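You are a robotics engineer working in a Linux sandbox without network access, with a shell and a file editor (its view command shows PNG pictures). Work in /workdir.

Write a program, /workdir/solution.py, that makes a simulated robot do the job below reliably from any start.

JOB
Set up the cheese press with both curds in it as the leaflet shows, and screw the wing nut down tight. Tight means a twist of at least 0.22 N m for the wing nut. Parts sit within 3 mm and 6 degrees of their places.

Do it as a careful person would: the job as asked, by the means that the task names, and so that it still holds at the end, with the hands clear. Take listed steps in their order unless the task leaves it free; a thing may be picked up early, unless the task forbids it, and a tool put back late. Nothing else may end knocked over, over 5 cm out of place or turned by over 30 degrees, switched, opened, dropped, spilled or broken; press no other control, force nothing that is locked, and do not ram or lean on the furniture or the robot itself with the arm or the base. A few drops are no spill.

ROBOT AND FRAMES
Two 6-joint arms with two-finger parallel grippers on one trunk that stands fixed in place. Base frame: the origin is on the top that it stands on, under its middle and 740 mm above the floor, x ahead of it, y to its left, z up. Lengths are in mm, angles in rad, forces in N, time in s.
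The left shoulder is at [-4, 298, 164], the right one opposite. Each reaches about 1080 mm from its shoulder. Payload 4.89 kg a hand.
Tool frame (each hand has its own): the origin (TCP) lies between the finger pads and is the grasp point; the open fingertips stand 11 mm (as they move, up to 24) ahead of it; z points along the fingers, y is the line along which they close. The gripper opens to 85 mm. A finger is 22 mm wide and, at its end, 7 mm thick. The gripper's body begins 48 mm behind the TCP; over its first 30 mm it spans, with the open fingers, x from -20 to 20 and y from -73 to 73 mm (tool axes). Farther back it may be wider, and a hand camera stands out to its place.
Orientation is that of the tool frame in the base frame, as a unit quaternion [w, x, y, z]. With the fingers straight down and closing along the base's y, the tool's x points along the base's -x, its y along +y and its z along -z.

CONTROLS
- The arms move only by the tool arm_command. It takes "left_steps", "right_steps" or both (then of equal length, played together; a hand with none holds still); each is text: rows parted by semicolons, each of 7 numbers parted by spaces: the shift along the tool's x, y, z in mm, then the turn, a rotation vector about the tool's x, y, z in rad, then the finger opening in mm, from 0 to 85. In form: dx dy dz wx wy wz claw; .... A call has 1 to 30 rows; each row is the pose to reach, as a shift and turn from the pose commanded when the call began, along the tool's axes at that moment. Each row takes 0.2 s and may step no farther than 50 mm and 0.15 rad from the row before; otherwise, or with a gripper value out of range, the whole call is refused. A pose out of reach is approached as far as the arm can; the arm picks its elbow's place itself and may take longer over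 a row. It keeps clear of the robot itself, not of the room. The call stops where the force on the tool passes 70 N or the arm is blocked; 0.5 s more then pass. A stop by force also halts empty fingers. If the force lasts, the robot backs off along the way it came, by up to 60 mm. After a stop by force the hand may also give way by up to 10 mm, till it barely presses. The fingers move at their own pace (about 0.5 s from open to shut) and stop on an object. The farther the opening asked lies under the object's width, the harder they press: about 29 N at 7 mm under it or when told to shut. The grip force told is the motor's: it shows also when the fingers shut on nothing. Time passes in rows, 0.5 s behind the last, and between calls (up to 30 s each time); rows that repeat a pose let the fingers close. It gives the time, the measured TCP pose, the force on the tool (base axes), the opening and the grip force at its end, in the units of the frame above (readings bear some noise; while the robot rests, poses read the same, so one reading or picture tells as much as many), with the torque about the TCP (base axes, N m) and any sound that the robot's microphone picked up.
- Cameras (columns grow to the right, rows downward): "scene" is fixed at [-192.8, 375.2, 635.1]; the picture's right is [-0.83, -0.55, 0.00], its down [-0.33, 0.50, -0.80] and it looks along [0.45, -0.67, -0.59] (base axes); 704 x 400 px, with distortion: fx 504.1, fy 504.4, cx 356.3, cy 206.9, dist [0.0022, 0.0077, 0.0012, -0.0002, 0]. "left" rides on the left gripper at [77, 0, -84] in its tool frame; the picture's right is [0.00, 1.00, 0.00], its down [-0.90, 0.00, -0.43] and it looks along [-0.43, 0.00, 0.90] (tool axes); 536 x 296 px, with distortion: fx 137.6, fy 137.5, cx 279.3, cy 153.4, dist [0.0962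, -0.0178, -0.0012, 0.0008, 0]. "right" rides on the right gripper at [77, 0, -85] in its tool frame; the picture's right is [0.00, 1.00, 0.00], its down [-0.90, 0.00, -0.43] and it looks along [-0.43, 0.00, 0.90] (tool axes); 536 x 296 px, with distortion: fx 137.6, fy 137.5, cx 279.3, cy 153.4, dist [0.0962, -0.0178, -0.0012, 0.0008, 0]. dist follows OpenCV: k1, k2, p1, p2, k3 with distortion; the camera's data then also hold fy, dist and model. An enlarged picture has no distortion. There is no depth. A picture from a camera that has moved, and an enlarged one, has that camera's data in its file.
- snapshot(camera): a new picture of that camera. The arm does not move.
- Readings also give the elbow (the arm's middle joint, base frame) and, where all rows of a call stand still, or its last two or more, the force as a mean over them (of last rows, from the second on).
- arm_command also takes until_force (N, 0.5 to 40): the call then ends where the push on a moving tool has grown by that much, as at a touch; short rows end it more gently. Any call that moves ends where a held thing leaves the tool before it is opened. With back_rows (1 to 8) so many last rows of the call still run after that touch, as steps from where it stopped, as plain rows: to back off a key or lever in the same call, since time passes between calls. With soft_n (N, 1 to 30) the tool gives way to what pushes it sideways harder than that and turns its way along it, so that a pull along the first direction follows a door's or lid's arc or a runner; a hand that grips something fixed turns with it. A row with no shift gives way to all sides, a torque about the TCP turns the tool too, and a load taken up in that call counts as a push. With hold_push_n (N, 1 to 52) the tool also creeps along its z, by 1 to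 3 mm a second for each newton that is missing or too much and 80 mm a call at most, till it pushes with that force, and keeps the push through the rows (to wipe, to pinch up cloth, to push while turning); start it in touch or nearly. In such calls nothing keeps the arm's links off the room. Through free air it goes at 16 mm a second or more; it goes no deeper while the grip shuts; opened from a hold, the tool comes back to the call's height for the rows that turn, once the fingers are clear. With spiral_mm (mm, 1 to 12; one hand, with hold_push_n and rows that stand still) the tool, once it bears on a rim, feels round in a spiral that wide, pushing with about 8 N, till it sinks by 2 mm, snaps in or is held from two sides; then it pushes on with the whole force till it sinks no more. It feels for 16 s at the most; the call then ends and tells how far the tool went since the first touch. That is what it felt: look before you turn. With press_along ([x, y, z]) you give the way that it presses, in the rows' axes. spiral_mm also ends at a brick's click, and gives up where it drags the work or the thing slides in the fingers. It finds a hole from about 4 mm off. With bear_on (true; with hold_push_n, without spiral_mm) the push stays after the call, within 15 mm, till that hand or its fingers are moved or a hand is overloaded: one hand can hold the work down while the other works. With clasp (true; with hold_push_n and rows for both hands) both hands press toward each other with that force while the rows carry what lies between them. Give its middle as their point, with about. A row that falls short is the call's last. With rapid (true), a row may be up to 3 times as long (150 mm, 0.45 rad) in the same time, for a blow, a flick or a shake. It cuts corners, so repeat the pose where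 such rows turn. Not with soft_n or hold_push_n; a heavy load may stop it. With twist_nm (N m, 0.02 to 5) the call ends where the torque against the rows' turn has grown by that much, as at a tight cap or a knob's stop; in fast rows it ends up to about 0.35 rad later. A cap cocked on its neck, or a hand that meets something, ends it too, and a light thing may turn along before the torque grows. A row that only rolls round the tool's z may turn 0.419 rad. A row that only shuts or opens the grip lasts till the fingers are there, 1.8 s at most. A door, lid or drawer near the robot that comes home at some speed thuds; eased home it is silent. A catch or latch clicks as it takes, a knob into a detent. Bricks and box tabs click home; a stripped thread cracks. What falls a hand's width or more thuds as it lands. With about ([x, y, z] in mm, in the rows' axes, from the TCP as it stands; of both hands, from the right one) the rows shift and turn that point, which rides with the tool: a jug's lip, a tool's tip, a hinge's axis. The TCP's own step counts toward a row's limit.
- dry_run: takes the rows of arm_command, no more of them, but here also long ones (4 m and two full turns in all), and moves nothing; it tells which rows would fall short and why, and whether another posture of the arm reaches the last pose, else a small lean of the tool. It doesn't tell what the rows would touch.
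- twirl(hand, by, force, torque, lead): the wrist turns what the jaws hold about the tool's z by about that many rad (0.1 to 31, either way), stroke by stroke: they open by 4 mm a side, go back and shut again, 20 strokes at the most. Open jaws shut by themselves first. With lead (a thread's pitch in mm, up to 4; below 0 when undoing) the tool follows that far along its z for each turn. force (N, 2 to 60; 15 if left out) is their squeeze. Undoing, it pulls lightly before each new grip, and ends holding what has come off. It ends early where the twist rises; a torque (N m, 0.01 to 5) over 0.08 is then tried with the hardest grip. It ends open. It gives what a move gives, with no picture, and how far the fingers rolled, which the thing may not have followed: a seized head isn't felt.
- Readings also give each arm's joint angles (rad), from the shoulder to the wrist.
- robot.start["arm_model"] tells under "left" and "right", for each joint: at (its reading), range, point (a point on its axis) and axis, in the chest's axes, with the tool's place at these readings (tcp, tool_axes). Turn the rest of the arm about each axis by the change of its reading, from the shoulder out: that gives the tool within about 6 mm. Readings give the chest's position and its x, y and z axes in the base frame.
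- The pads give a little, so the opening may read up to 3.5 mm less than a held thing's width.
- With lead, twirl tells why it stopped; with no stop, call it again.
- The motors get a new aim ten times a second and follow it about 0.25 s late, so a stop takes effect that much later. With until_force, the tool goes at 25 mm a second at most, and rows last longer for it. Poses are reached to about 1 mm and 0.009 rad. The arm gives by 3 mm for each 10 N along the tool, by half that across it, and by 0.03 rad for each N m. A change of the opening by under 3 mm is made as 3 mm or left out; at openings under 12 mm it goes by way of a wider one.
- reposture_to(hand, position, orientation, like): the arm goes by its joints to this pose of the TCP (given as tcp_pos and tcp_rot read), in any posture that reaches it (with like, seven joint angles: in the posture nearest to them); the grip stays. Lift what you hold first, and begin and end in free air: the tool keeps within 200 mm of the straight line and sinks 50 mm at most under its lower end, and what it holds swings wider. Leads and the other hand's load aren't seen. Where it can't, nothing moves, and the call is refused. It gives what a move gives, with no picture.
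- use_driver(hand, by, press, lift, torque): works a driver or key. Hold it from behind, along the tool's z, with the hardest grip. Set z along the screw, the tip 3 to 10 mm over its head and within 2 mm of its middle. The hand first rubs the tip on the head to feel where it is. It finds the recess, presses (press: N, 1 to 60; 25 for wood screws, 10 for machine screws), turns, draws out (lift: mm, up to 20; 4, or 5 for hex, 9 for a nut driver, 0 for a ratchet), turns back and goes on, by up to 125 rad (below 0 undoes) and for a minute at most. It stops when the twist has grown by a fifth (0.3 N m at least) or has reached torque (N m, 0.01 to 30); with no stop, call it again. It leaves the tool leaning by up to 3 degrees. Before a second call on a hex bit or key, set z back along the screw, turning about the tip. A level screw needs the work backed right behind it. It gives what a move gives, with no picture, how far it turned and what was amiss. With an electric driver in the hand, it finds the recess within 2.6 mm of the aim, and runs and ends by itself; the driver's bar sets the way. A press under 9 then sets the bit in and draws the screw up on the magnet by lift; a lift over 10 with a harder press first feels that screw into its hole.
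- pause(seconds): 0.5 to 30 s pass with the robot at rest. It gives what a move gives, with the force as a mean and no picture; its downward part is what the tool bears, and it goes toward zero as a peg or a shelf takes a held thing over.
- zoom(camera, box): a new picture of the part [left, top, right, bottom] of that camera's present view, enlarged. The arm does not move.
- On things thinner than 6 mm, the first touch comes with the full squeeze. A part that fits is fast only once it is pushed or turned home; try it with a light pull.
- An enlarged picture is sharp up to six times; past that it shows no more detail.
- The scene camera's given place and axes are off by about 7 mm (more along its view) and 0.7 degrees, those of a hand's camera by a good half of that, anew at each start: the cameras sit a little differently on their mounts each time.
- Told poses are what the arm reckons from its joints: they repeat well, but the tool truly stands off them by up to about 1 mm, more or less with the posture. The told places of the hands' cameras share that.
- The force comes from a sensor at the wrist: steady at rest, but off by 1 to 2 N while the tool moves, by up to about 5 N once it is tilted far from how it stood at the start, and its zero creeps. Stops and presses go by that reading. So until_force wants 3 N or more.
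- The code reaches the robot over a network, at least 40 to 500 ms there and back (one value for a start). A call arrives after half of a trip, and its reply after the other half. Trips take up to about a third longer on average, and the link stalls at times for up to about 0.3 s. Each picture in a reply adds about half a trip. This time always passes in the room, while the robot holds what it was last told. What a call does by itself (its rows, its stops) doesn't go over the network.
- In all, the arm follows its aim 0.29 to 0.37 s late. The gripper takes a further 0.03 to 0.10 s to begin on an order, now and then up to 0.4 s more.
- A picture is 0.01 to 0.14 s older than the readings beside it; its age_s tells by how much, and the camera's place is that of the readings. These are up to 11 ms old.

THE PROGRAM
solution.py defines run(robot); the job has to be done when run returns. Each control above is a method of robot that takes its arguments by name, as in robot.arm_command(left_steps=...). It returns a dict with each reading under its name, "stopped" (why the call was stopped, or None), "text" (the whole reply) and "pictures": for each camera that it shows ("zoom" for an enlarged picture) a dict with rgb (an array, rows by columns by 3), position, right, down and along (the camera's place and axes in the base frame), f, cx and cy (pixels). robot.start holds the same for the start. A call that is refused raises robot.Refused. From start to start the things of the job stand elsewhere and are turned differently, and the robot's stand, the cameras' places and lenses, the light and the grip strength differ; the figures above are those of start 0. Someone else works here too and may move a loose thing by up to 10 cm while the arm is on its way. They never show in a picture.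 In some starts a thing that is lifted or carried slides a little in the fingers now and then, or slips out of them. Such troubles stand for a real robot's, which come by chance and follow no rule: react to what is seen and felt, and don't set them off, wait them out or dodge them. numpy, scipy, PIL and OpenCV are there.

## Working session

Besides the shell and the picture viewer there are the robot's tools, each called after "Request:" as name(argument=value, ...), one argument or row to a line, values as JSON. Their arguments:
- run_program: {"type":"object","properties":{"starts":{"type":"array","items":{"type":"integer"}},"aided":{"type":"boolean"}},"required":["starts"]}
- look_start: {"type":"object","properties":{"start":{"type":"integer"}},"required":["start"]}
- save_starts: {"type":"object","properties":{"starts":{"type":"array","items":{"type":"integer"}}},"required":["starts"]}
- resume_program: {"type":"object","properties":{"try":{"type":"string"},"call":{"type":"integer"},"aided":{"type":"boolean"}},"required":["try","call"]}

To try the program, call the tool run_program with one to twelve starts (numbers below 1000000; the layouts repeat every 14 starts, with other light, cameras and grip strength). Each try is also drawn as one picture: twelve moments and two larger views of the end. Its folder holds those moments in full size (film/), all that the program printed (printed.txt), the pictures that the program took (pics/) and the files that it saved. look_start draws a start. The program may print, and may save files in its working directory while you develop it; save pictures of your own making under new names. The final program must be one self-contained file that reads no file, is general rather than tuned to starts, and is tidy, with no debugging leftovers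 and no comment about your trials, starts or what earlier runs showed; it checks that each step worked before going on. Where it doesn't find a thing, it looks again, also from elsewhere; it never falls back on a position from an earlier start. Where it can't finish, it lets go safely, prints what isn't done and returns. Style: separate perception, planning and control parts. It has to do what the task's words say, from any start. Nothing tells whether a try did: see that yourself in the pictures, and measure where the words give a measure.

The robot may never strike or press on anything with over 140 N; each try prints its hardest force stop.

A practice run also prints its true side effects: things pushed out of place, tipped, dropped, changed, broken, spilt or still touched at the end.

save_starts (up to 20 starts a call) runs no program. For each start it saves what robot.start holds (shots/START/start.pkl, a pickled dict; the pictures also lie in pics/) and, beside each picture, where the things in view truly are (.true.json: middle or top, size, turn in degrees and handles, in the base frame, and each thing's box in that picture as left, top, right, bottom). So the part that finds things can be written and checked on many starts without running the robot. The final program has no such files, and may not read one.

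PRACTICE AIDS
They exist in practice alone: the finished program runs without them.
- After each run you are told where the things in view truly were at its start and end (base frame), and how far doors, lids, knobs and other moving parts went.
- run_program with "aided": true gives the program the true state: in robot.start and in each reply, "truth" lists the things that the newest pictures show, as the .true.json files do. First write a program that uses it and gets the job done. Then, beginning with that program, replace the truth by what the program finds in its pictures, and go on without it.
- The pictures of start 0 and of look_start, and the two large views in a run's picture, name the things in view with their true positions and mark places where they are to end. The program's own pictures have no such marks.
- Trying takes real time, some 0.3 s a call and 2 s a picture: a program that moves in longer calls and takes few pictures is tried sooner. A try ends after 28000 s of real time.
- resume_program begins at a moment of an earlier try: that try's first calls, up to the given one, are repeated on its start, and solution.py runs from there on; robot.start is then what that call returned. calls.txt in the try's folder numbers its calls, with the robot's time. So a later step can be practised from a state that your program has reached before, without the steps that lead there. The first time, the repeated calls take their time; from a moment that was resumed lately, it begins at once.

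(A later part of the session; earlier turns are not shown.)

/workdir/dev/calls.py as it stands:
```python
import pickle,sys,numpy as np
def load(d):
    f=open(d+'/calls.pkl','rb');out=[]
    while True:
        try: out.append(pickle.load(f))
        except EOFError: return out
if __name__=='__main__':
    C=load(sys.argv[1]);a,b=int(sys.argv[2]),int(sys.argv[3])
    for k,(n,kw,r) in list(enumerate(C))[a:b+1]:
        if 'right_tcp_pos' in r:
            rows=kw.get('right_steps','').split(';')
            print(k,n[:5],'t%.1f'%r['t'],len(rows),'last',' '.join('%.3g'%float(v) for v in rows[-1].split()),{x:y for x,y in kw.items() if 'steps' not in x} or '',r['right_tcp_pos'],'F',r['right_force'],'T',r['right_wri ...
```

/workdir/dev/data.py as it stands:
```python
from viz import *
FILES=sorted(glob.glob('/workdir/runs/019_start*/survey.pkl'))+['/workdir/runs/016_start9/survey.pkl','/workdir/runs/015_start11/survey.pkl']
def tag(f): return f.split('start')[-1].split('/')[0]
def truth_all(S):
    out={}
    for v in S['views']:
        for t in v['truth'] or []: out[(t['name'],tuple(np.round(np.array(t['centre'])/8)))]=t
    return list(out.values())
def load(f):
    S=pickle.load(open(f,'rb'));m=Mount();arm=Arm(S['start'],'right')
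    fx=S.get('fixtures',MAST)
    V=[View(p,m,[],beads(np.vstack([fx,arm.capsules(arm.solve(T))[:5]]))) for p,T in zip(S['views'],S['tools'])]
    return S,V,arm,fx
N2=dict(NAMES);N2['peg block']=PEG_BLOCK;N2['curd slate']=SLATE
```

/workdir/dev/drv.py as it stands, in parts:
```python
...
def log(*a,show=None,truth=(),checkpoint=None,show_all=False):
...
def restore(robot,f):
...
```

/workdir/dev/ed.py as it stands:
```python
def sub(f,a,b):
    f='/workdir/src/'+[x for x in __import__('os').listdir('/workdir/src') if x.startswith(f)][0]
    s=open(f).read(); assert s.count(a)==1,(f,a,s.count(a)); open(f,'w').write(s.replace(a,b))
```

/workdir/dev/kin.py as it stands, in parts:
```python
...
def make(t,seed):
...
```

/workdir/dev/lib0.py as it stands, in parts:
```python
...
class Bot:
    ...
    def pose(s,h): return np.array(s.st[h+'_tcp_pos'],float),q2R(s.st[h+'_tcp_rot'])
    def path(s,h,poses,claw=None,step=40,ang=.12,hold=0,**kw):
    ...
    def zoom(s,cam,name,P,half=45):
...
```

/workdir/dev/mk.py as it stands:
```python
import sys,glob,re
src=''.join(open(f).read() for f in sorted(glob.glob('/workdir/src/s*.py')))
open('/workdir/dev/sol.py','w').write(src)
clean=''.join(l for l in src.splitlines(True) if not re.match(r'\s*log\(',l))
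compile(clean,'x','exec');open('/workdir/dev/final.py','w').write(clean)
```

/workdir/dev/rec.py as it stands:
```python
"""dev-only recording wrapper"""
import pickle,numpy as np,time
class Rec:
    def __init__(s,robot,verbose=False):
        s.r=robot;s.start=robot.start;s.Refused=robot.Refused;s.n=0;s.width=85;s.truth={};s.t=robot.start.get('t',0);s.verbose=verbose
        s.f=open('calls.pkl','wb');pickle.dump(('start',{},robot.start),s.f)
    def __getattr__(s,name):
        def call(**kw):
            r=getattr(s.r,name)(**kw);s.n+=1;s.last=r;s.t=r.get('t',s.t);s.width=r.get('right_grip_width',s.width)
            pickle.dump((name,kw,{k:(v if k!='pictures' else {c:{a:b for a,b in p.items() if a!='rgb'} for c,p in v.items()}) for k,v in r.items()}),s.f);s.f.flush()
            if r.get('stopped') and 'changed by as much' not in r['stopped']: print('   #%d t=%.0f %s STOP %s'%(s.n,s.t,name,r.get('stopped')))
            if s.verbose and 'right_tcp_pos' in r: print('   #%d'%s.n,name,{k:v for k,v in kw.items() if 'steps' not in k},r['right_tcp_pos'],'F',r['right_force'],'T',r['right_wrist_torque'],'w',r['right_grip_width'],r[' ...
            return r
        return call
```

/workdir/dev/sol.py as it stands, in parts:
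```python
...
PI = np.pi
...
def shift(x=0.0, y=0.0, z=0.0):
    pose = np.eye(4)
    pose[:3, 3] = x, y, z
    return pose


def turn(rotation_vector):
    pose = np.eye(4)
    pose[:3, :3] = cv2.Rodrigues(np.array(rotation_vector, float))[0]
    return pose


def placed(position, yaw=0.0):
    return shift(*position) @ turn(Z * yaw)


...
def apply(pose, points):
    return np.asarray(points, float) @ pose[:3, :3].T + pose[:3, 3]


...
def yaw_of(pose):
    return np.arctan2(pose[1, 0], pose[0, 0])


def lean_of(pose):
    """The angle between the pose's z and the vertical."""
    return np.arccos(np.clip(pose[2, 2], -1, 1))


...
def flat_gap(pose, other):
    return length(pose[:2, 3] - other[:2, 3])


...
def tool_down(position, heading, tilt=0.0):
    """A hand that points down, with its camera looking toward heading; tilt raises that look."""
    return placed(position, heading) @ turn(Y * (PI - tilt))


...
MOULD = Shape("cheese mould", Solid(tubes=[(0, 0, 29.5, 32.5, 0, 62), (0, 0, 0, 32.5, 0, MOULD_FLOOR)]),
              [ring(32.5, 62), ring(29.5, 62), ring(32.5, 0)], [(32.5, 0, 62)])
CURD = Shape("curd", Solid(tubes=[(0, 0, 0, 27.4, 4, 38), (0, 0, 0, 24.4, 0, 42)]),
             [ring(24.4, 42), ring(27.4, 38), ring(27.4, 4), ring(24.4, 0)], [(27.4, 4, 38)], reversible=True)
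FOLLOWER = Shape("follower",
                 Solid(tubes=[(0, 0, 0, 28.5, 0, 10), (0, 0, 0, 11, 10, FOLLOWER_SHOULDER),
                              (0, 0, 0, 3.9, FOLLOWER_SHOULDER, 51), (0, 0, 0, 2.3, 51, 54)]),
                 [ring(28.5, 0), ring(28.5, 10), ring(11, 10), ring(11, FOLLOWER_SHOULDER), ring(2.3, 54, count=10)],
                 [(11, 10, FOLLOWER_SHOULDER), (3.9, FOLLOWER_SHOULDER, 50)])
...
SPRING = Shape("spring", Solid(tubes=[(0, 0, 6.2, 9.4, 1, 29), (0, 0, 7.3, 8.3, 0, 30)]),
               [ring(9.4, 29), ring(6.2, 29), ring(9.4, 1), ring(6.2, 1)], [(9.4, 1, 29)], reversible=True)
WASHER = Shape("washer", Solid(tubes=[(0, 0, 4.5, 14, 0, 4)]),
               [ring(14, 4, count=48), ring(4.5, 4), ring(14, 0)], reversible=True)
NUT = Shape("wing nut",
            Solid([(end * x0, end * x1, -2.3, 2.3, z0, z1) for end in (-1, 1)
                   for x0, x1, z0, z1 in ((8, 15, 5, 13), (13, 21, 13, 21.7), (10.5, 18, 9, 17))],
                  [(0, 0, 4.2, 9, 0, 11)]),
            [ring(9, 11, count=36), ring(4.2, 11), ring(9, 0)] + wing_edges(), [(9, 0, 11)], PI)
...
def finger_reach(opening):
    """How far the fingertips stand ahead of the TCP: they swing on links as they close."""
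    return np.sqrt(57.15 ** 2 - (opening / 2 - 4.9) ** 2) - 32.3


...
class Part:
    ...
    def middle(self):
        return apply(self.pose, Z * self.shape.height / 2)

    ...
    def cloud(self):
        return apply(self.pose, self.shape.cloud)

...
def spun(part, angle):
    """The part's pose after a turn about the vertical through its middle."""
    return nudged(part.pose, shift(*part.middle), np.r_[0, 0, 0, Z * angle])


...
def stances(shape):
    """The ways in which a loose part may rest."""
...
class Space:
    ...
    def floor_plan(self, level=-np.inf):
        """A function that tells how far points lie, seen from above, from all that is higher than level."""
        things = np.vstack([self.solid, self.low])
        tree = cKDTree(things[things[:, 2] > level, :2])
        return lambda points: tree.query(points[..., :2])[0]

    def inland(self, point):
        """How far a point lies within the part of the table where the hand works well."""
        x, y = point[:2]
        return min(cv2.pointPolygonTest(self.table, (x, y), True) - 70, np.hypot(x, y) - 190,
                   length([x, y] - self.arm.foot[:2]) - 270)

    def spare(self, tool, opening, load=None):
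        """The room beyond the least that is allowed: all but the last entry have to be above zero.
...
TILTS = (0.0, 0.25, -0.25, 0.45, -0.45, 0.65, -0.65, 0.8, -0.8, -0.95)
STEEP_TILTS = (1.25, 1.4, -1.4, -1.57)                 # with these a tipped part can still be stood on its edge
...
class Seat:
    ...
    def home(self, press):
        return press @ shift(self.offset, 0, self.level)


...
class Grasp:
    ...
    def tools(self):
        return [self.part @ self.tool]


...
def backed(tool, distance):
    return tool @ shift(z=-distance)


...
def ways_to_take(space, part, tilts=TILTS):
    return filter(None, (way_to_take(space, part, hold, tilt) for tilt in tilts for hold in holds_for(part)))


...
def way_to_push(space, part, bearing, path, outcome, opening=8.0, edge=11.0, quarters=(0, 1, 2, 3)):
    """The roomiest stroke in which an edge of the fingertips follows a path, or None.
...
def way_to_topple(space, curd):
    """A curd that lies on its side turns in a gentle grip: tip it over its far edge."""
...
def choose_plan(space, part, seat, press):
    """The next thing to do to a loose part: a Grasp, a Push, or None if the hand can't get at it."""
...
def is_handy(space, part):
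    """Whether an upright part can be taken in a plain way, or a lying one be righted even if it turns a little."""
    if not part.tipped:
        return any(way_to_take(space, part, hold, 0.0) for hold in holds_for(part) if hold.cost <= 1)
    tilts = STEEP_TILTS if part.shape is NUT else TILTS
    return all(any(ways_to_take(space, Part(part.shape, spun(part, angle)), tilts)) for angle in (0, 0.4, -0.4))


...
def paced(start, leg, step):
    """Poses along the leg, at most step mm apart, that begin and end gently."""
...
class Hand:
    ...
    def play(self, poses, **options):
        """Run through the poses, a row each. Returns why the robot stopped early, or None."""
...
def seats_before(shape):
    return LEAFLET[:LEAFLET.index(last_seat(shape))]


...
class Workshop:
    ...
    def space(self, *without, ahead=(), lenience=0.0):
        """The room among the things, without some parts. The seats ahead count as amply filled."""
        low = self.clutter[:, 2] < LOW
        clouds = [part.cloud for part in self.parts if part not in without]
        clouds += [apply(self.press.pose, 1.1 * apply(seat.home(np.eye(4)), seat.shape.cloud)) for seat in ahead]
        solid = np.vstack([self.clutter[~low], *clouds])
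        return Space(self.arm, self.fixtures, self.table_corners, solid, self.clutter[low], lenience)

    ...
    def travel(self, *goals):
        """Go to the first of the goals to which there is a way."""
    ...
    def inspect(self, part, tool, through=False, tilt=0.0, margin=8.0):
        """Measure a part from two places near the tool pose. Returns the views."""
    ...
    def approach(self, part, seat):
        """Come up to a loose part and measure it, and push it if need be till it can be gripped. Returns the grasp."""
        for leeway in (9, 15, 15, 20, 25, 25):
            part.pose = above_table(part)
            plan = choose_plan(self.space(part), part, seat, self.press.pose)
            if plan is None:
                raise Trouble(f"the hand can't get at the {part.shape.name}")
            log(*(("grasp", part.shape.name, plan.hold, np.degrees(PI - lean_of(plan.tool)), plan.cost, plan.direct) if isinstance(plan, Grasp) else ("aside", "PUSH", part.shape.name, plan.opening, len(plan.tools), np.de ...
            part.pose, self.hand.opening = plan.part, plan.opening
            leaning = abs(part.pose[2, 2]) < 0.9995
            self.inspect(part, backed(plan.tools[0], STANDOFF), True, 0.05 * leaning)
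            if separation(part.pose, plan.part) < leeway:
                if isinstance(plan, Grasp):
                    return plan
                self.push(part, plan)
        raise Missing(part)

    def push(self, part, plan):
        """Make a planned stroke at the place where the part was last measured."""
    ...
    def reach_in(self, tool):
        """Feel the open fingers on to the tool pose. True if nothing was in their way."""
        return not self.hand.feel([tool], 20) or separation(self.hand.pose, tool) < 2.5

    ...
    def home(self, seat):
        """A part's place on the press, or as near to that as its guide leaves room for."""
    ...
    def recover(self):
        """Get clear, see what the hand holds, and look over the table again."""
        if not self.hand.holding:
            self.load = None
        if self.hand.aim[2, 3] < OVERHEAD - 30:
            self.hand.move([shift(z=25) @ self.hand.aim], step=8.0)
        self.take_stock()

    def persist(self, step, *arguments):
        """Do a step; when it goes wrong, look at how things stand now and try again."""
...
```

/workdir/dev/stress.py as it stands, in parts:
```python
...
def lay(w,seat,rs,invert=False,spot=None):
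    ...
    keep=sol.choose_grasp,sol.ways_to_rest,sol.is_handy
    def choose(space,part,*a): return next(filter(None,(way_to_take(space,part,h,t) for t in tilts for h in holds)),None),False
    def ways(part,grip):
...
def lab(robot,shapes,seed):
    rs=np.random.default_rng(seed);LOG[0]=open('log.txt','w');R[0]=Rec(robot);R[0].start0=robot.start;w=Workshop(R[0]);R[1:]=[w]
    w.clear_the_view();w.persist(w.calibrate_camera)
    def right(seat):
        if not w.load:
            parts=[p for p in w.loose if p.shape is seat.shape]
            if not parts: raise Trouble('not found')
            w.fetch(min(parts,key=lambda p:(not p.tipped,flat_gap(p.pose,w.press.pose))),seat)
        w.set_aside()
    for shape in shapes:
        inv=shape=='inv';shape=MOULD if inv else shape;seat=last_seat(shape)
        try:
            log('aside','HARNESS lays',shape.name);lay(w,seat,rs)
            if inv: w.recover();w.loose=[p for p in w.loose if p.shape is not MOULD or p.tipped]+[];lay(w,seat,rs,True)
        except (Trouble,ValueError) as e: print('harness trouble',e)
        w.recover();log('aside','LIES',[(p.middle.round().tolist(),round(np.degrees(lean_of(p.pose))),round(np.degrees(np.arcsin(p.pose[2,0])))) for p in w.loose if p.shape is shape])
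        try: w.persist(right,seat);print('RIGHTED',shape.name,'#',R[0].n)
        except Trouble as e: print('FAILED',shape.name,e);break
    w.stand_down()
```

```bash
cd /workdir/dev; cat > e42.py <<'E'
from ed import sub
sub('s2b','''    tilts = STEEP_TILTS if part.shape is NUT else TILTS
    return all(any(ways_to_take(space, Part(part.shape, spun(part, angle)), tilts)) for angle in (0, 0.4, -0.4))''',
'''    turned = (Part(part.shape, spun(part, angle)) for angle in (0, 0.4, -0.4))
    return all(any(ways_to_take(space, each, STEEP_TILTS + TILTS)) for each in turned)''')
E
python3 e42.py; python3 mk.py; cat > u15.py <<'E'
from kin import *
np.set_printoptions(precision=0,suppress=True,linewidth=200)
for t,xy,shape,fall in (('34',(480,-147),SPRING,Y*PI/2),('31',(460,-135),SPRING,Y*PI/2),('35',(454,-283),SPRING,Y*PI/2),('31',(227,-276),FOLLOWER,Y*2.046)):
    w=make(t,0)
    for s in seats_before(shape):
        w.built[s]=Part(s.shape,s.home(w.press.pose));w.loose.remove(next(p for p in w.loose if p.shape is s.shape))
    p=next(p for p in w.loose if p.shape is shape);p.pose=placed([*xy,0],1)@stances(shape)[1];sp=w.space(p)
    print(t,'press',w.press.middle,np.degrees(yaw_of(w.press.pose)).round(),[(q.shape.name,q.middle[:2].round().tolist()) for q in w.loose+w.props if flat_gap(q.pose,p.pose)<150])
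    room=sp.floor_plan(3);cloud=p.cloud[::5];op=lambda q:min(room(q)-110,sp.inland(q),0)
    print('open',op(p.middle))
    for b in np.arange(0,2*PI,PI/8):
        way=turn(Z*b)[:3,0];D=list(itertools.takewhile(lambda d: room(cloud+d*way).min()>3.6,range(30,160,20)))
        g=[op(p.middle+d*way)-op(p.middle)-d/8 for d in D]
        if not D or max(g)<-5: continue
        back=((cloud-p.middle)@way).min();fr=placed([*p.middle[:2],0],b);best=[]
        for q in range(4):
            for tilt in TILTS:
                T=fr@shift(back-11,0,8)@tool_down([0,0,0],q*PI/2,tilt)@shift(11*np.cos(q*PI/2),0,-finger_reach(8));s=sp.spare(T,8);best.append((s[:-1].min(),q,tilt,s))
        print(round(np.degrees(b)),np.array(g),*max(best,key=lambda e:e[0])[1:])
E
python3 u15.py
```

```text
34 press [ 391. -192.   90.] 88.0 [('spring', [480.0, -147.0])]
open -77.42448287416305
90 [ -5.  -8. -10.] 3 0.25 [ 16. -16.   5.  -7. 151. 175.  30.  27.]
270 [ -3.  -5.  -7.  -8. -10. -12. -14.] 1 0.25 [ 15. -14.   5.  12. 175. 179.  30.  27.]
31 press [ 341. -196.   89.] 84.0 [('spring', [460.0, -135.0]), ('wing nut', [450.0, -271.0])]
open -52.71429967802676
270 [ -3.  -6.  -8. -30. -52.] 3 -0.25 [ 29.  -1.   5.  14. 170. 182.  30.  30.]
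35 press [ 368. -287.   90.] 90.0 [('spring', [454.0, -283.0])]
open -79.14189995973476
45 [  0. -16.] 3 -0.45 [ -2.  -1.   3.  19. 181. 184.  30.  25.]
68 [  8.  -0. -10. -21.] 3 -0.25 [  6.  -5.   5.  35. 176. 178.  30.  30.]
90 [ -4.  -6.  -9. -11. -15.] 3 -0.25 [ 19.  -1.   5.   8. 188. 176.  30.  30.]
270 [ -4.  -6.  -9. -11. -14. -13.  -2.] 0 -0.45 [ 13.  -7.   8.  35. 128. 183.  30.  29.]
292 [  8.  -0. -10. -21.] 1 -0.25 [  7.  -4.   5.   3. 194. 173.  30.  30.]
315 [  0. -16.] 0 -0.45 [ -4.  -7.   8.  23. 182. 179.  30.  30.]
31 press [ 341. -196.   89.] 84.0 [('follower', [232.0, -267.0])]
open -65.13987635597141
90 [-1. -1. -1. -2. -2. -2. -3.] 1 0.25 [ 25.  13.   5.  65.  31. 146.  30.  30.]
112 [11. 18. 25. 32. 39. 46. 46.] 3 -0.25 [ 10.   3.   5.  55.  26. 168.  30.  30.]
135 [20. 21. 23. 26. 30. 36. 43.] 0 -0.95 [-4. 13.  9. 30. -1. 64. 30. 30.]
158 [ 10.   2.  -5.  -9. -12. -12. -11.] 1 0.0 [ -3.   1.   7.  61.   7. 170.  30.  30.]
180 [  0. -16. -30. -43. -54. -63. -70.] 2 0.0 [ -4.   2.   7.  48.  18. 173.  30.  30.]
247 [  -5.  -25.  -44.  -62.  -79.  -94. -108.] 1 0.0 [ 21.  20.   7.  50.  19. 158.  30.  30.]
292 [-18. -24. -17.  -4.   2.   3. -10.] 0 0.0 [ 29.  13.   7.  74.   5. 129.  30.  30.]
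```

```bash
cd /workdir/dev; cat > e43.py <<'E'
from ed import sub
sub('s4','''            plan = choose_plan(self.space(part), part, seat, self.press.pose)
            if plan is None:''','''            plans = (choose_plan(self.space(part, lenience=less), part, seat, self.press.pose) for less in (0, 2.5))
            plan = next(filter(None, plans), None)
            if plan is None:''')
s=open('stress.py').read()
s=s.replace("for h in holds)),None),False","for h in holds)),None)")
s=s.replace('''    for shape in shapes:
        inv=shape=='inv';shape''','''    for shape in shapes:
        rake=isinstance(shape,list);shape=shape[0] if rake else shape
        inv=shape=='inv';shape''')
s=s.replace('''        try: w.persist(right,seat);print''','''        if rake:
            try:
                part=min((p for p in w.loose if p.shape is shape),key=lambda p:not p.tipped);sp=w.space(part);room=sp.floor_plan();cl=part.cloud[::5]
                for b in rs.permutation(16)*PI/8:
                    way=turn(Z*b)[:3,0];back=((cl-part.middle)@way).min()
                    if min(room(cl+d*way).min() for d in (20,40,70))<25 or sp.inland(part.middle+70*way)<-20: continue
                    plan=way_to_push(sp,part,b,[(back+a,8) for a in(-11,20,40,60,55)],shift(*60*way)@part.pose,quarters=[int(rs.integers(4))])
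                    if plan: break
                log('aside','HARNESS rakes',part.middle,way,np.degrees(yaw_of(plan.tools[0])-b),'axis',part.pose[:3,2]);w.hand.opening=8;w.inspect(part,backed(plan.tools[0],45),True,.05);w.push(part,plan);w.recover()
                log('aside','RAKED',[(p.middle.round().tolist(),round(np.degrees(lean_of(p.pose)))) for p in w.loose if p.shape is shape],Part(shape,plan.outcome).middle)
            except (Trouble,ValueError,AttributeError) as e: print('harness trouble',e);w.recover()
        try: w.persist(right,seat);print''')
open('stress.py','w').write(s)
E
python3 e43.py; python3 mk.py; cat > ../solution.py <<'E'
import sys,os; sys.path.insert(0,'/workdir/dev')
from stress import *
def run(robot):
    n=int(os.getcwd().split('start')[-1])
    sets={2:[NUT,[NUT],NUT],5:[CURD,[CURD],CURD],3:[MOULD,'inv',[FOLLOWER]],6:[[SPRING],WASHER,NUT]}
    lab(robot,sets[n],n)
E
```

```text
(no output)
```

Request:
run_program(
  starts=[2,5,3,6],
  aided=true,
)

```text
start 2: the program ran to its end; ended at 930 s after 381 calls; force stops 0; side effects: none; picture: runs/034_start2/film.png
truly, at the start (base frame, mm): press base middle [387.0, -189.0, 90.0], turned -106.0 degrees; whey pan middle [127.0, -206.0, 8.0], turned 69.0 degrees; cheese mould middle [139.0, 99.0, 31.0], turned -142.0 degrees; curd middle [360.0, 90.0, 21.0], turned -12.0 degrees; cheese mould middle [251.0, 35.0, 31.0], turned 47.0 degrees; curd middle [509.0, 93.0, 21.0], turned -140.0 degrees; follower middle [293.0, -358.0, 27.0], turned -90.0 degrees; crossbar middle [337.0, -443.0, 8.0], turned 15.0 degrees; spring middle [467.0, -418.0, 15.0], turned 7.0 degrees; washer middle [444.0, -361.0, 22.0], turned -96.0 degrees; wing nut middle [227.0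, -263.0, 11.0], turned 86.0 degrees; airlock middle [423.0, 215.0, 43.0], turned -90.0 degrees; airlock middle [368.0, 215.0, 43.0], turned -90.0 degrees; airlock middle [313.0, 215.0, 43.0], turned -90.0 degrees; cheese pressing frame leaflet middle [604.0, -239.0, 133.0], turned -89.0 degrees; curd slate middle [398.0, -7.0, 4.0], turned -90.0 degrees
truly, at the end (base frame, mm): press base middle [387.0, -189.0, 90.0], turned -106.0 degrees; whey pan middle [127.0, -206.0, 8.0], turned 69.0 degrees; cheese mould middle [139.0, 99.0, 31.0], turned -142.0 degrees; curd middle [360.0, 90.0, 21.0], turned -12.0 degrees; follower middle [179.0, -370.0, 27.0], turned 103.0 degrees; cheese mould middle [251.0, 35.0, 31.0], turned 47.0 degrees; curd middle [509.0, 93.0, 21.0], turned -140.0 degrees; follower middle [293.0, -358.0, 27.0], turned -90.0 degrees; crossbar middle [337.0, -443.0, 8.0], turned 15.0 degrees; spring middle [467.0, -418.0, 15.0], turned 7.0 degrees; washer middle [444.0, -361.0, 22.0], turned -96.0 degrees; wing nut middle [260.0, -180.0, 11.0], turned 180.0 degrees; curd slate middle [398.0, -7.0, 4.0], turned -90.0 degrees; peg block middle [418.0, -358.0, 13.0], turned -6.0 degrees; cheese pressing frame leaflet middle [604.0, -239.0, 133.0], turned -89.0 degrees
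[#43] aside HARNESS lays wing nut
[#53] aside [ 258.74 -190.51   11.07] 77.31
[#88] aside LIES [([261.0, -172.0, 8.0], 121, 0)]
[#100] aside [ 260.03 -173.7     7.61] 35.52
Trouble: the wing nut is not where it was.
[#111] trouble
[#150] aside [ 260.  -180.     2.5] 0.00
RIGHTED wing nut # 156
[#156] aside HARNESS lays wing nut
[#166] aside [ 258.08 -190.26   10.94] 74.14
[#202] aside LIES [([262.0, -171.0, 8.0], 117, 1)]
[#202] aside HARNESS rakes [ 261.74 -171.46    7.92] [-0.38 -0.92  0.  ] -360.00 axis [ 0.17  0.87 -0.46]
[#240] aside RAKED [([248.0, -205.0, 9.0], 94)] [ 238.78 -226.89    7.92]
[#240] aside PUSH wing nut 28 2 0.00 [ 248.38 -204.84    8.98] [ 248.39 -204.96    7.63]
[#260] aside [ 260.  -173.7    7.6] 35.52
[#281] aside [ 260.  -180.     2.5] 0.00
RIGHTED wing nut # 287
[#287] aside HARNESS lays wing nut
[#297] aside [ 258.99 -190.72   11.21] 83.08
[#333] aside LIES [([263.0, -180.0, 9.0], 93, -15)]
[#333] aside PUSH wing nut 28 2 0.00 [ 263.07 -179.9     8.99] [ 263.07 -180.01    7.63]
[#353] aside [ 260.02 -173.7     7.6 ] 35.52
[#374] aside [ 260.  -180.     2.5] 0.00
RIGHTED wing nut # 380

start 5: the program ran to its end; ended at 980 s after 407 calls; force stops 0; side effects: none; picture: runs/034_start5/film.png
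truly, at the start (base frame, mm): press base middle [396.0, -180.0, 90.0], turned -101.0 degrees; whey pan middle [180.0, -189.0, 8.0], turned 161.0 degrees; cheese mould middle [184.0, 4.0, 31.0], turned -21.0 degrees; curd middle [445.0, 111.0, 21.0], turned 100.0 degrees; follower middle [270.0, -346.0, 27.0], turned 1.0 degrees; cheese mould middle [182.0, 109.0, 31.0], turned 72.0 degrees; curd middle [366.0, 8.0, 29.0], turned 6.0 degrees; follower middle [182.0, -347.0, 27.0], turned -8.0 degrees; crossbar middle [329.0, -432.0, 8.0], turned -5.0 degrees; spring middle [350.0, -327.0, 15.0], turned 135.0 degrees; washer middle [460.0, -366.0, 22.0], turned -109.0 degrees; wing nut middle [208.0, -471.0, 11.0], turned -31.0 degrees; airlock middle [423.0, 215.0, 43.0], turned -90.0 degrees; cider flagons leaflet middle [612.0, 385.0, 133.0], turned -90.0 degrees; cheese pressing frame leaflet middle [606.0, -222.0, 133.0], turned -90.0 degrees; peg block middle [436.0, -357.0, 13.0], turned -19.0 degrees
truly, at the end (base frame, mm): press base middle [396.0, -180.0, 90.0], turned -101.0 degrees; whey pan middle [180.0, -189.0, 8.0], turned 161.0 degrees; cheese mould middle [184.0, 4.0, 31.0], turned -21.0 degrees; curd middle [445.0, 111.0, 21.0], turned 100.0 degrees; follower middle [270.0, -346.0, 27.0], turned 1.0 degrees; cheese mould middle [182.0, 109.0, 31.0], turned 72.0 degrees; curd middle [199.0, -86.0, 27.0], turned -97.0 degrees; follower middle [182.0, -347.0, 27.0], turned -8.0 degrees; crossbar middle [329.0, -432.0, 8.0], turned -5.0 degrees; spring middle [350.0, -327.0, 15.0], turned 135.0 degrees; washer middle [460.0, -366.0, 22.0], turned -109.0 degrees; wing nut middle [208.0, -471.0, 11.0], turned -31.0 degrees; curd slate middle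 [398.0, -7.0, 4.0], turned -90.0 degrees; airlock middle [313.0, 215.0, 43.0], turned -90.0 degrees; airlock middle [368.0, 215.0, 43.0], turned -90.0 degrees; dust cap middle [218.0, 245.0, 7.0], turned -90.0 degrees
[#43] aside HARNESS lays curd
[#53] aside [ 300.65 -103.5    29.46] 85.94
[#55] slid [-1.21  0.25 -0.95] [-0.2  -9.9   0.07] 0.70
[#55] aside [ 300.44 -104.6    32.43] 94.06
[#92] aside LIES [([444.0, 111.0, 21.0], 0, 0), ([277.0, -101.0, 28.0], 90, -90)]
[#92] aside PUSH curd 8.00 6 0.00 [ 277.5  -100.73   27.73] [235.52 -91.4   21.33]
Trouble: the curd is not where it was.
[#105] trouble
[#135] aside PUSH curd 8.00 6 0.00 [267.25 -98.38  27.4 ] [225.18 -89.46  21.  ]
Trouble: the curd is not where it was.
[#148] trouble
[#178] aside PUSH curd 8.00 6 0.00 [256.7  -95.63  27.76] [214.47 -87.49  21.36]
Trouble: the curd is not where it was.
[#191] trouble
[#221] aside PUSH curd 8.00 6 0.00 [247.86 -94.03  27.4 ] [205.59 -86.14  21.  ]
Trouble: the curd is not where it was.
[#234] trouble
[#264] aside PUSH curd 8.00 6 0.00 [238.47 -92.42  27.44] [196.13 -84.95  21.04]
Trouble: the curd is not where it was.
[#277] trouble
[#307] aside PUSH curd 8.00 6 0.00 [228.46 -90.52  27.4 ] [186.   -83.72  21.  ]
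Trouble: the curd is not where it was.
[#320] trouble
[#350] aside PUSH curd 8.00 6 0.00 [218.06 -88.76  27.62] [175.57 -82.22  21.22]
Trouble: the curd is not where it was.
[#363] trouble
[#393] aside PUSH curd 8.00 6 0.00 [208.36 -87.17  27.4 ] [165.86 -80.62  21.  ]
Trouble: the curd is not where it was.
[#406] trouble
FAILED curd too many attempts went wrong

start 3: the program ran to its end; ended at 1488 s after 591 calls; force stops 0; side effects: none; picture: runs/034_start3/film.png
truly, at the start (base frame, mm): press base middle [340.0, -196.0, 90.0], turned -96.0 degrees; whey pan middle [142.0, -195.0, 8.0], turned 13.0 degrees; cheese mould middle [133.0, -48.0, 31.0], turned 24.0 degrees; curd middle [339.0, 80.0, 25.0], turned -91.0 degrees; follower middle [186.0, -377.0, 27.0], turned 155.0 degrees; cheese mould middle [239.0, 106.0, 31.0], turned 41.0 degrees; curd middle [462.0, -5.0, 29.0], turned 152.0 degrees; follower middle [307.0, -373.0, 27.0], turned -178.0 degrees; crossbar middle [403.0, -451.0, 8.0], turned 9.0 degrees; spring middle [479.0, -143.0, 15.0], turned 25.0 degrees; washer middle [463.0, -367.0, 22.0], turned -78.0 degrees; wing nut middle [449.0, -271.0, 11.0], turned -4.0 degrees; cheese pressing frame leaflet middle [612.0, -237.0, 133.0], turned -90.0 degrees; peg block middle [438.0, -372.0, 13.0], turned 12.0 degrees; airlock middle [423.0, 215.0, 43.0], turned -90.0 degrees; curd slate middle [394.0, 12.0, 4.0], turned -97.0 degrees
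truly, at the end (base frame, mm): press base middle [340.0, -196.0, 90.0], turned -96.0 degrees; whey pan middle [142.0, -195.0, 8.0], turned 13.0 degrees; cheese mould middle [201.0, -39.0, 31.0], turned -56.0 degrees; curd middle [339.0, 80.0, 25.0], turned -91.0 degrees; follower middle [186.0, -377.0, 27.0], turned 155.0 degrees; cheese mould middle [239.0, 106.0, 31.0], turned 41.0 degrees; curd middle [462.0, -5.0, 29.0], turned 152.0 degrees; follower middle [91.0, 248.0, 18.0], turned -37.0 degrees; crossbar middle [403.0, -451.0, 8.0], turned 9.0 degrees; spring middle [479.0, -143.0, 15.0], turned 25.0 degrees; washer middle [463.0, -367.0, 22.0], turned -78.0 degrees; wing nut middle [449.0, -271.0, 11.0], turned -4.0 degrees; cheese pressing frame leaflet middle [612.0, -237.0, 133.0], turned -90.0 degrees; peg block middle [438.0, -372.0, 13.0], turned 12.0 degrees
[#43] aside HARNESS lays cheese mould
[#53] slid [-4.13 -0.21 -3.44] [ 0.03 -6.27 -0.01] 0.71
[#53] aside [186.76 -12.05  34.85] 85.94
[#90] aside LIES [([239.0, 106.0, 31.0], 0, 0), ([206.0, -52.0, 32.0], 90, 90)]
[#101] aside [220.  -40.    2.5] 0.00
RIGHTED cheese mould # 107
[#107] aside HARNESS lays cheese mould
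[#117] aside [245.02 -21.83  34.92] 85.94
[#163] aside [218.65 -39.21  66.06] 177.10
[#199] aside LIES [([239.0, 106.0, 31.0], 0, 0), ([223.0, -40.0, 31.0], 180, 0)]
[#209] aside [231. -40.  35.] 90.00
[#225] aside [201.24 -39.88  22.17] 37.24
Trouble: the cheese mould is not where it was.
[#237] trouble
[#277] aside [200.  -40.    2.5] 0.00
RIGHTED cheese mould # 283
[#283] aside HARNESS lays follower
[#293] aside [164.4  148.6   30.93] 85.94
[#329] aside LIES [([134.0, 146.0, 18.0], 117, -63), ([186.0, -378.0, 27.0], 0, 0)]
[#329] aside HARNESS rakes [133.52 146.46  17.56] [-0.38  0.92  0.  ] -180.00 axis [-0.78  0.43 -0.46]
[#368] aside RAKED [([186.0, -378.0, 27.0], 0), ([126.0, 208.0, 18.0], 117)] [110.56 201.89  17.56]
[#368] aside PUSH follower 8.00 5 14.32 [126.48 208.    17.56] [105.27 229.22  17.56]
[#376] aside PUSH follower 8.00 5 14.32 [105.16 230.56  17.56] [ 93.68 258.27  17.56]
[#376] no route [155.44 180.64  73.  ] [120.3  194.   142.95]
Trouble: the follower is not where it was.
[#379] trouble
[#409] aside PUSH follower 8.00 5 14.32 [101.13 221.55  17.56] [ 84.47 246.5   17.56]
[#413] aside PUSH follower 8.00 5 14.32 [100.46 221.51  18.49] [ 83.79 246.45  18.49]
Trouble: the hand can't get at the follower.
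[#421] trouble
Trouble: the hand can't get at the follower.
[#451] trouble
Trouble: the hand can't get at the follower.
[#479] trouble
Trouble: the hand can't get at the follower.
[#507] trouble
Trouble: the hand can't get at the follower.
[#535] trouble
Trouble: the hand can't get at the follower.
[#563] trouble
Trouble: the hand can't get at the follower.
[#591] trouble
FAILED follower too many attempts went wrong

start 6: the program ran to its end; ended at 719 s after 327 calls; force stops 0; side effects: none; picture: runs/034_start6/film.png
truly, at the start (base frame, mm): press base middle [391.0, -192.0, 90.0], turned -92.0 degrees; whey pan middle [262.0, -296.0, 8.0], turned 97.0 degrees; cheese mould middle [261.0, -123.0, 31.0], turned -119.0 degrees; curd middle [520.0, 46.0, 21.0], turned -150.0 degrees; follower middle [8.0, -302.0, 27.0], turned 16.0 degrees; curd middle [319.0, 80.0, 21.0], turned -89.0 degrees; crossbar middle [421.0, -438.0, 8.0], turned 171.0 degrees; spring middle [484.0, -87.0, 15.0], turned -115.0 degrees; washer middle [453.0, -361.0, 22.0], turned -88.0 degrees; wing nut middle [273.0, -454.0, 11.0], turned -50.0 degrees; cheese pressing frame leaflet middle [615.0, -247.0, 133.0], turned -90.0 degrees; peg block middle [427.0, -362.0, 13.0], turned 2.0 degrees; airlock middle [423.0, 215.0, 43.0], turned -90.0 degrees; airlock middle [368.0, 215.0, 43.0], turned -90.0 degrees; cider flagons leaflet middle [612.0, 385.0, 133.0], turned -90.0 degrees; airlock middle [313.0, 215.0, 43.0], turned -90.0 degrees
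truly, at the end (base frame, mm): press base middle [391.0, -192.0, 90.0], turned -92.0 degrees; whey pan middle [262.0, -296.0, 8.0], turned 97.0 degrees; cheese mould middle [261.0, -123.0, 31.0], turned -119.0 degrees; curd middle [520.0, 46.0, 21.0], turned -150.0 degrees; follower middle [8.0, -302.0, 27.0], turned 16.0 degrees; cheese mould middle [208.0, 21.0, 31.0], turned 26.0 degrees; curd middle [319.0, 80.0, 21.0], turned -89.0 degrees; follower middle [139.0, -271.0, 27.0], turned 46.0 degrees; crossbar middle [421.0, -438.0, 8.0], turned 171.0 degrees; spring middle [158.0, -160.0, 15.0], turned -141.0 degrees; washer middle [420.0, 101.0, 2.0], turned -12.0 degrees; wing nut middle [180.0, 121.0, 11.0], turned 0.0 degrees; airlock middle [313.0, 215.0, 43.0], turned -90.0 degrees; dust cap middle [218.0, 245.0, 7.0], turned -90.0 degrees; airlock middle [368.0, 215.0, 43.0], turned -90.0 degrees; dust cap middle [218.0, 317.0, 7.0], turned -90.0 degrees
[#43] aside HARNESS lays spring
[#53] aside [ 174.26 -164.29   11.71] 83.08
[#89] aside LIES [([159.0, -162.0, 9.0], 90, -90)]
[#89] aside HARNESS rakes [ 158.93 -161.77    9.4 ] [-1.  0.  0.] 0.00 axis [-0.96  0.27  0.  ]
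[#127] aside RAKED [([99.0, -164.0, 9.0], 90)] [  98.93 -161.77    9.4 ]
[#139] aside [ 160.  -160.     2.5] 0.00
RIGHTED spring # 145
[#145] aside HARNESS lays washer
[#157] aside [420.  100.    2.5] 0.00
[#193] aside LIES [([419.0, 99.0, 2.0], 0, 0)]
[#205] aside [420.  100.    2.5] 0.00
RIGHTED washer # 211
[#211] aside HARNESS lays wing nut
[#222] aside [167.96 112.63  11.52] 91.25
[#279] aside LIES [([158.0, 115.0, 9.0], 91, 14)]
[#279] aside PUSH wing nut 28 2 0.00 [158.13 115.32   9.  ] [158.21 115.24   7.63]
[#284] aside PUSH wing nut 28 2 0.00 [158.84 115.56   9.4 ] [158.92 115.47   7.63]
[#304] aside [174.53 123.13   7.61] 35.52
[#320] aside [180.  120.    2.5] 0.00
RIGHTED wing nut # 326
```

```bash
cd /workdir/dev; grep -n "pushed" ../runs/034_*/log.txt | cut -c1-150; python3 calls.py ../runs/034_start5 92 105 | cut -c1-260; python3 calls.py ../runs/034_start2 100 111 | cut -c1-200; grep -n "#10[0-9]\]\|#11[01]\]" ../runs/034_start2/log.txt | cut -c1-200;  grep -n "#22[5-9]\]\|#23[0-7]\]" ../runs/034_start3/log.txt | cut -c1-200
```

```text
../runs/034_start2/log.txt:108:[#209] pushed [3.62 8.61 0.56] [-0.1 -0.1  0. ]
../runs/034_start2/log.txt:125:[#247] pushed [-0.07 -1.08  3.48] [ 0.4 -0.2 -0.4]
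../runs/034_start2/log.txt:173:[#340] pushed [-0.98 -1.05  3.38] [ 0.6 -0.4  0.2]
../runs/034_start3/log.txt:171:[#337] pushed [1.39 0.47 0.16] [-0.1  0.3  0.5]
../runs/034_start3/log.txt:188:[#375] pushed [ 0.55  0.83 -0.05] [-0.2  0.9  0.3]
../runs/034_start3/log.txt:211:[#420] pushed [0.44 0.04 0.45] [-0.2  1.1  0.3]
../runs/034_start5/log.txt:51:[#100] pushed [ 0.08 -0.1   0.12] [ 0.2  0.1 -0.5]
../runs/034_start5/log.txt:71:[#143] pushed [0.   0.08 0.05] [-0.3  0.6 -0.1]
../runs/034_start5/log.txt:91:[#186] pushed [0.01 0.32 0.19] [-0.1  0.6 -0.4]
../runs/034_start5/log.txt:111:[#229] pushed [ 0.26 -0.29 -0.35] [0.3 0.2 0.2]
../runs/034_start5/log.txt:131:[#272] pushed [-0.34 -0.33  0.21] [-0.1  0.5  0.2]
../runs/034_start5/log.txt:151:[#315] pushed [ 0.27 -0.44  0.05] [0.3 0.4 0.1]
../runs/034_start5/log.txt:171:[#358] pushed [ 0.43  0.09 -0.18] [0.3 0.6 0.3]
../runs/034_start5/log.txt:191:[#401] pushed [-0.13 -0.14 -0.05] [0.1 0.6 0.1]
../runs/034_start6/log.txt:48:[#97] pushed [ 0.17 -0.33 -0.04] [-0.8  0.5 -0.2]
../runs/034_start6/log.txt:148:[#291] pushed [ 0.7  -0.89  3.28] [ 0.4 -0.3  0.2]
93 arm_c t218.1 14 last 214 -2.73 266 -3e-05 -3e-05 -0.305 8  [336.4, -190.0, 114.6] F [-0.3, 0.2, 0.4] T [-0.03, -0.05, 0.0] w 7.2 0.1 
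95 arm_c t221.2 10 last 35 74.9 0.085 0 3e-05 0 8  [318.6, -109.8, 114.3] F [-0.1, 0.9, 0.0] T [-0.12, -0.01, 0.01] w 7.2 0.0 
97 arm_c t223.1 4 last -0.32 -0.471 10 0 3e-05 0 8  [318.2, -110.3, 104.6] F [0.0, 0.3, -0.3] T [-0.02, 0.0, 0.03] w 7.2 0.1 
98 arm_c t225.9 10 last -0.105 0.0107 35.1 0 3e-05 0 8 {'until_force': 4.0} [318.8, -110.6, 69.6] F [-0.2, 0.1, 0.0] T [-0.03, -0.04, -0.01] w 7.2 0.0 
99 arm_c t232.7 30 last 67.1 0 -10.9 0 0 0 8 {'until_force': 3} [253.2, -95.9, 80.1] F [-0.1, 0.3, -0.3] T [-0.03, -0.02, 0.02] w 7.2 0.0 
100 arm_c t233.7 1 last 0 0 0 0 0 0 8 {'until_force': 3} [253.3, -95.9, 80.2] F [0.2, 0.1, -0.5] T [-0.01, 0.03, 0.02] w 7.2 0.0 
101 arm_c t236.1 8 last 0 0 -45 0 0 0 8  [253.0, -95.6, 125.0] F [0.1, 0.1, -0.4] T [-0.01, 0.0, 0.01] w 7.2 0.0 
102 arm_c t240.5 15 last -60.1 66.7 29.5 -2e-05 3e-05 -1.53 76  [326.7, -44.1, 95.4] F [-0.3, 0.2, -0.1] T [-0.03, -0.03, 0.01] w 76.4 0.0 
104 arm_c t242.8 6 last 69.9 75.1 -0.0234 2e-05 2e-05 -5e-05 76  [236.0, -91.7, 95.8] F [0.1, 0.5, -0.3] T [-0.05, 0.01, 0.01] w 76.4 0.1 
101 arm_c t261.7 30 last 0.312 1.7 1.62 0.0561 -0.126 3.07 35  [259.7, -162.8, 40.0] F [-0.7, -2.5, -0.1] T [0.24, -0.08, 0.11] w 43.6 32.4 
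102 arm_c t262.9 1 last 0 0 0 0 0 0 35  [259.8, -162.8, 40.1] F [-0.7, -2.7, -0.2] T [0.24, -0.07, 0.1] w 43.6 32.4 
104 arm_c t265.3 4 last 3.17 -0.0112 3.22 0 0 0 35  [259.9, -162.5, 35.6] F [-0.4, -2.3, 0.2] T [0.27, -0.06, 0.05] w 43.6 32.4 
105 arm_c t268.3 11 last 7.71 -0.0275 7.84 0 0 0 35 {'until_force': 3} [260.4, -162.2, 26.6] F [-0.5, -2.4, 1.2] T [0.32, -0.06, 0.07] w 43.6 32.0 stopped in row 10 
106 arm_c t269.8 2 last 0 0 0 0 0 0 55  [260.4, -162.2, 26.5] F [-0.5, -2.5, 0.6] T [0.3, -0.05, 0.07] w 55.4 0.1 
107 arm_c t272.0 6 last -21 0.075 -21.4 0 0 0 55  [260.0, -162.3, 56.8] F [-0.8, -2.4, -0.2] T [0.19, -0.1, 0.12] w 55.4 0.0 
108 arm_c t277.8 22 last -72 71.3 49 -0.61 0.607 -1.49 36  [331.1, -248.3, 72.5] F [-0.4, -0.1, -0.1] T [0.01, -0.08, 0.03] w 36.4 0.2 
110 arm_c t280.6 6 last 70.1 75 0.0152 -8e-05 -3e-05 3e-05 36  [260.3, -173.9, 72.4] F [-0.2, -0.3, -0.1] T [0.03, -0.06, 0.01] w 36.4 0.0 
51:[#100] held [-0.24  0.04  0.33] [ 0.05 -0.1  -0.05] 0.62
52:[#100] load wing nut [-0.24  0.06  0.32] [ 0.05 -0.1  -0.05] 0.27 0.62 0.61
53:[#100] aside [ 260.03 -173.7     7.61] 35.52
54:[#103] held [0.03 0.01 0.04] [ 0.18 -0.14 -0.06] 0.64
55:[#103] load wing nut [0.04 0.04 0.01] [ 0.18 -0.14 -0.06] 0.27 0.64 0.63
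56:[#107] grasp wing nut Hold(width=18, opening=36, point=(0, 0, 6), bite=3.3, cost=0.0, aside=0.0, heading=0.0) 0.00 1.24 True
57:[#111] refit wing nut 2 [-0.67 -1.07  0.68] -34.59 0.00 0.14
58:[#111] trouble
114:[#225] held [ 0.05 -0.05 -0.01] [0.08 0.01 0.  ] 0.67
115:[#225] load cheese mould [ 0.04 -0.09 -0.  ] [0.08 0.01 0.  ] -0.38 0.67 0.67
116:[#225] aside [201.24 -39.88  22.17] 37.24
117:[#229] held [0.07 0.17 0.23] [ 0.09  0.02 -0.  ] 0.52
118:[#229] load cheese mould [0.07 0.12 0.24] [ 0.09  0.02 -0.  ] -0.38 0.52 0.57
119:[#233] grasp cheese mould Hold(width=65, opening=85.0, point=(0, 0, 52), bite=10, cost=0.0, aside=0.0, heading=0.0) 0.00 0.64 True
120:[#237] refit cheese mould 2 [3.18 1.3  0.48] 0.00 0.00 0.03
121:[#237] trouble
```

```bash
cd /workdir/dev; ls ../runs/034_start5/state*; cat > ../solution.py <<'E'
import sys,os; sys.path.insert(0,'/workdir/dev')
from drv import *
import drv
def run(robot):
    R[0]=Rec(robot);R[0].n=92;import glob
    w=restore(R[0],glob.glob('/workdir/runs/034_start5/state_092_stock.pkl')[0]);drv.save=lambda *a:None
    curd=[p for p in w.loose if p.shape is CURD and p.tipped][0]
    def tr():
        r=robot.zoom(camera='right',box=[0,0,536,296])
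        return [t['centre'] for t in r['truth'] if t['name']=='curd' and t['centre'][0]<400]
    plan=way_to_topple(w.space(curd),curd);w.hand.opening=8
    w.inspect(curd,backed(plan.tools[0],45),True);plan=way_to_topple(w.space(curd),curd)
    w.travel(backed(plan.tools[0],45));w.reach_in(plan.tools[0]);print('start',tr(),curd.middle)
    for p in paced(plan.tools[0],plan.tools[1:],5.0):
        w.hand.play([p,p]);print(apply(w.hand.pose,[0,0,finger_reach(8)]).round(1),tr())
E
```

```text
../runs/034_start5/state_031_stock.pkl
../runs/034_start5/state_043_mount.pkl
../runs/034_start5/state_092_stock.pkl
../runs/034_start5/state_105_trouble.pkl
../runs/034_start5/state_135_stock.pkl
../runs/034_start5/state_148_trouble.pkl
../runs/034_start5/state_178_stock.pkl
../runs/034_start5/state_191_trouble.pkl
../runs/034_start5/state_221_stock.pkl
../runs/034_start5/state_234_trouble.pkl
../runs/034_start5/state_264_stock.pkl
../runs/034_start5/state_277_trouble.pkl
../runs/034_start5/state_307_stock.pkl
../runs/034_start5/state_320_trouble.pkl
../runs/034_start5/state_350_stock.pkl
../runs/034_start5/state_363_trouble.pkl
../runs/034_start5/state_393_stock.pkl
../runs/034_start5/state_406_trouble.pkl
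```

Request:
resume_program(
  try="034_start5",
  call=92,
  aided=true,
)

```text
start 5: the program ran to its end; ended at 223 s after 37 calls; force stops 0; side effects: none; picture: runs/035_start5/film.png
truly, at the start (base frame, mm): press base middle [396.0, -180.0, 90.0], turned -101.0 degrees; whey pan middle [180.0, -189.0, 8.0], turned 161.0 degrees; cheese mould middle [184.0, 4.0, 31.0], turned -21.0 degrees; curd middle [445.0, 111.0, 21.0], turned 100.0 degrees; follower middle [270.0, -346.0, 27.0], turned 1.0 degrees; cheese mould middle [182.0, 109.0, 31.0], turned 72.0 degrees; curd middle [366.0, 8.0, 29.0], turned 6.0 degrees; follower middle [182.0, -347.0, 27.0], turned -8.0 degrees; crossbar middle [329.0, -432.0, 8.0], turned -5.0 degrees; spring middle [350.0, -327.0, 15.0], turned 135.0 degrees; washer middle [460.0, -366.0, 22.0], turned -109.0 degrees; wing nut middle [208.0, -471.0, 11.0], turned -31.0 degrees; airlock middle [423.0, 215.0, 43.0], turned -90.0 degrees; cider flagons leaflet middle [612.0, 385.0, 133.0], turned -90.0 degrees; cheese pressing frame leaflet middle [606.0, -222.0, 133.0], turned -90.0 degrees; peg block middle [436.0, -357.0, 13.0], turned -19.0 degrees
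truly, at the end (base frame, mm): press base middle [396.0, -180.0, 90.0], turned -101.0 degrees; whey pan middle [180.0, -189.0, 8.0], turned 161.0 degrees; cheese mould middle [184.0, 4.0, 31.0], turned -21.0 degrees; curd middle [445.0, 111.0, 21.0], turned 100.0 degrees; follower middle [270.0, -346.0, 27.0], turned 1.0 degrees; cheese mould middle [182.0, 109.0, 31.0], turned 72.0 degrees; curd middle [266.0, -98.0, 27.0], turned -101.0 degrees; follower middle [182.0, -347.0, 27.0], turned -8.0 degrees; crossbar middle [329.0, -432.0, 8.0], turned -5.0 degrees; spring middle [350.0, -327.0, 15.0], turned 135.0 degrees; washer middle [460.0, -366.0, 22.0], turned -109.0 degrees; wing nut middle [208.0, -471.0, 11.0], turned -31.0 degrees; curd slate middle [398.0, -7.0, 4.0], turned -90.0 degrees; peg block middle [436.0, -357.0, 13.0], turned -19.0 degrees; airlock middle [368.0, 215.0, 43.0], turned -90.0 degrees; airlock stand middle [368.0, 215.0, 15.0], turned -90.0 degrees
[#96] refit curd 2 [ 0.16 -0.55 -1.15] -0.20 90.00 0.72
start [[279.0, -101.0, 27.0]] [ 277.67 -101.21   26.57]
[ 314.1 -109.7   43.3] [[279.0, -101.0, 27.0]]
[ 309.9 -108.2   43.2] [[279.0, -101.0, 27.0]]
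[ 305.5 -107.9   45.4] [[275.0, -100.0, 27.0]]
[ 302.1 -106.4   48.3] [[271.0, -99.0, 27.0]]
[ 297.9 -105.5   51. ] [[268.0, -98.0, 27.0]]
[ 293.5 -105.1   52.6] [[267.0, -98.0, 27.0]]
[ 289.8 -103.7   53.9] [[266.0, -98.0, 27.0]]
[ 285.2 -103.1   55.7] [[266.0, -98.0, 27.0]]
[ 280.4 -102.1   57. ] [[266.0, -98.0, 27.0]]
[ 276.1 -101.3   56.8] [[266.0, -98.0, 27.0]]
[ 271.5 -100.    57.9] [[266.0, -98.0, 27.0]]
[267.2 -99.4  57.8] [[266.0, -98.0, 27.0]]
[262.8 -97.8  56.4] [[266.0, -98.0, 27.0]]
[257.5 -96.9  55.6] [[266.0, -98.0, 27.0]]
[253.3 -95.2  54.5] [[266.0, -98.0, 27.0]]
```

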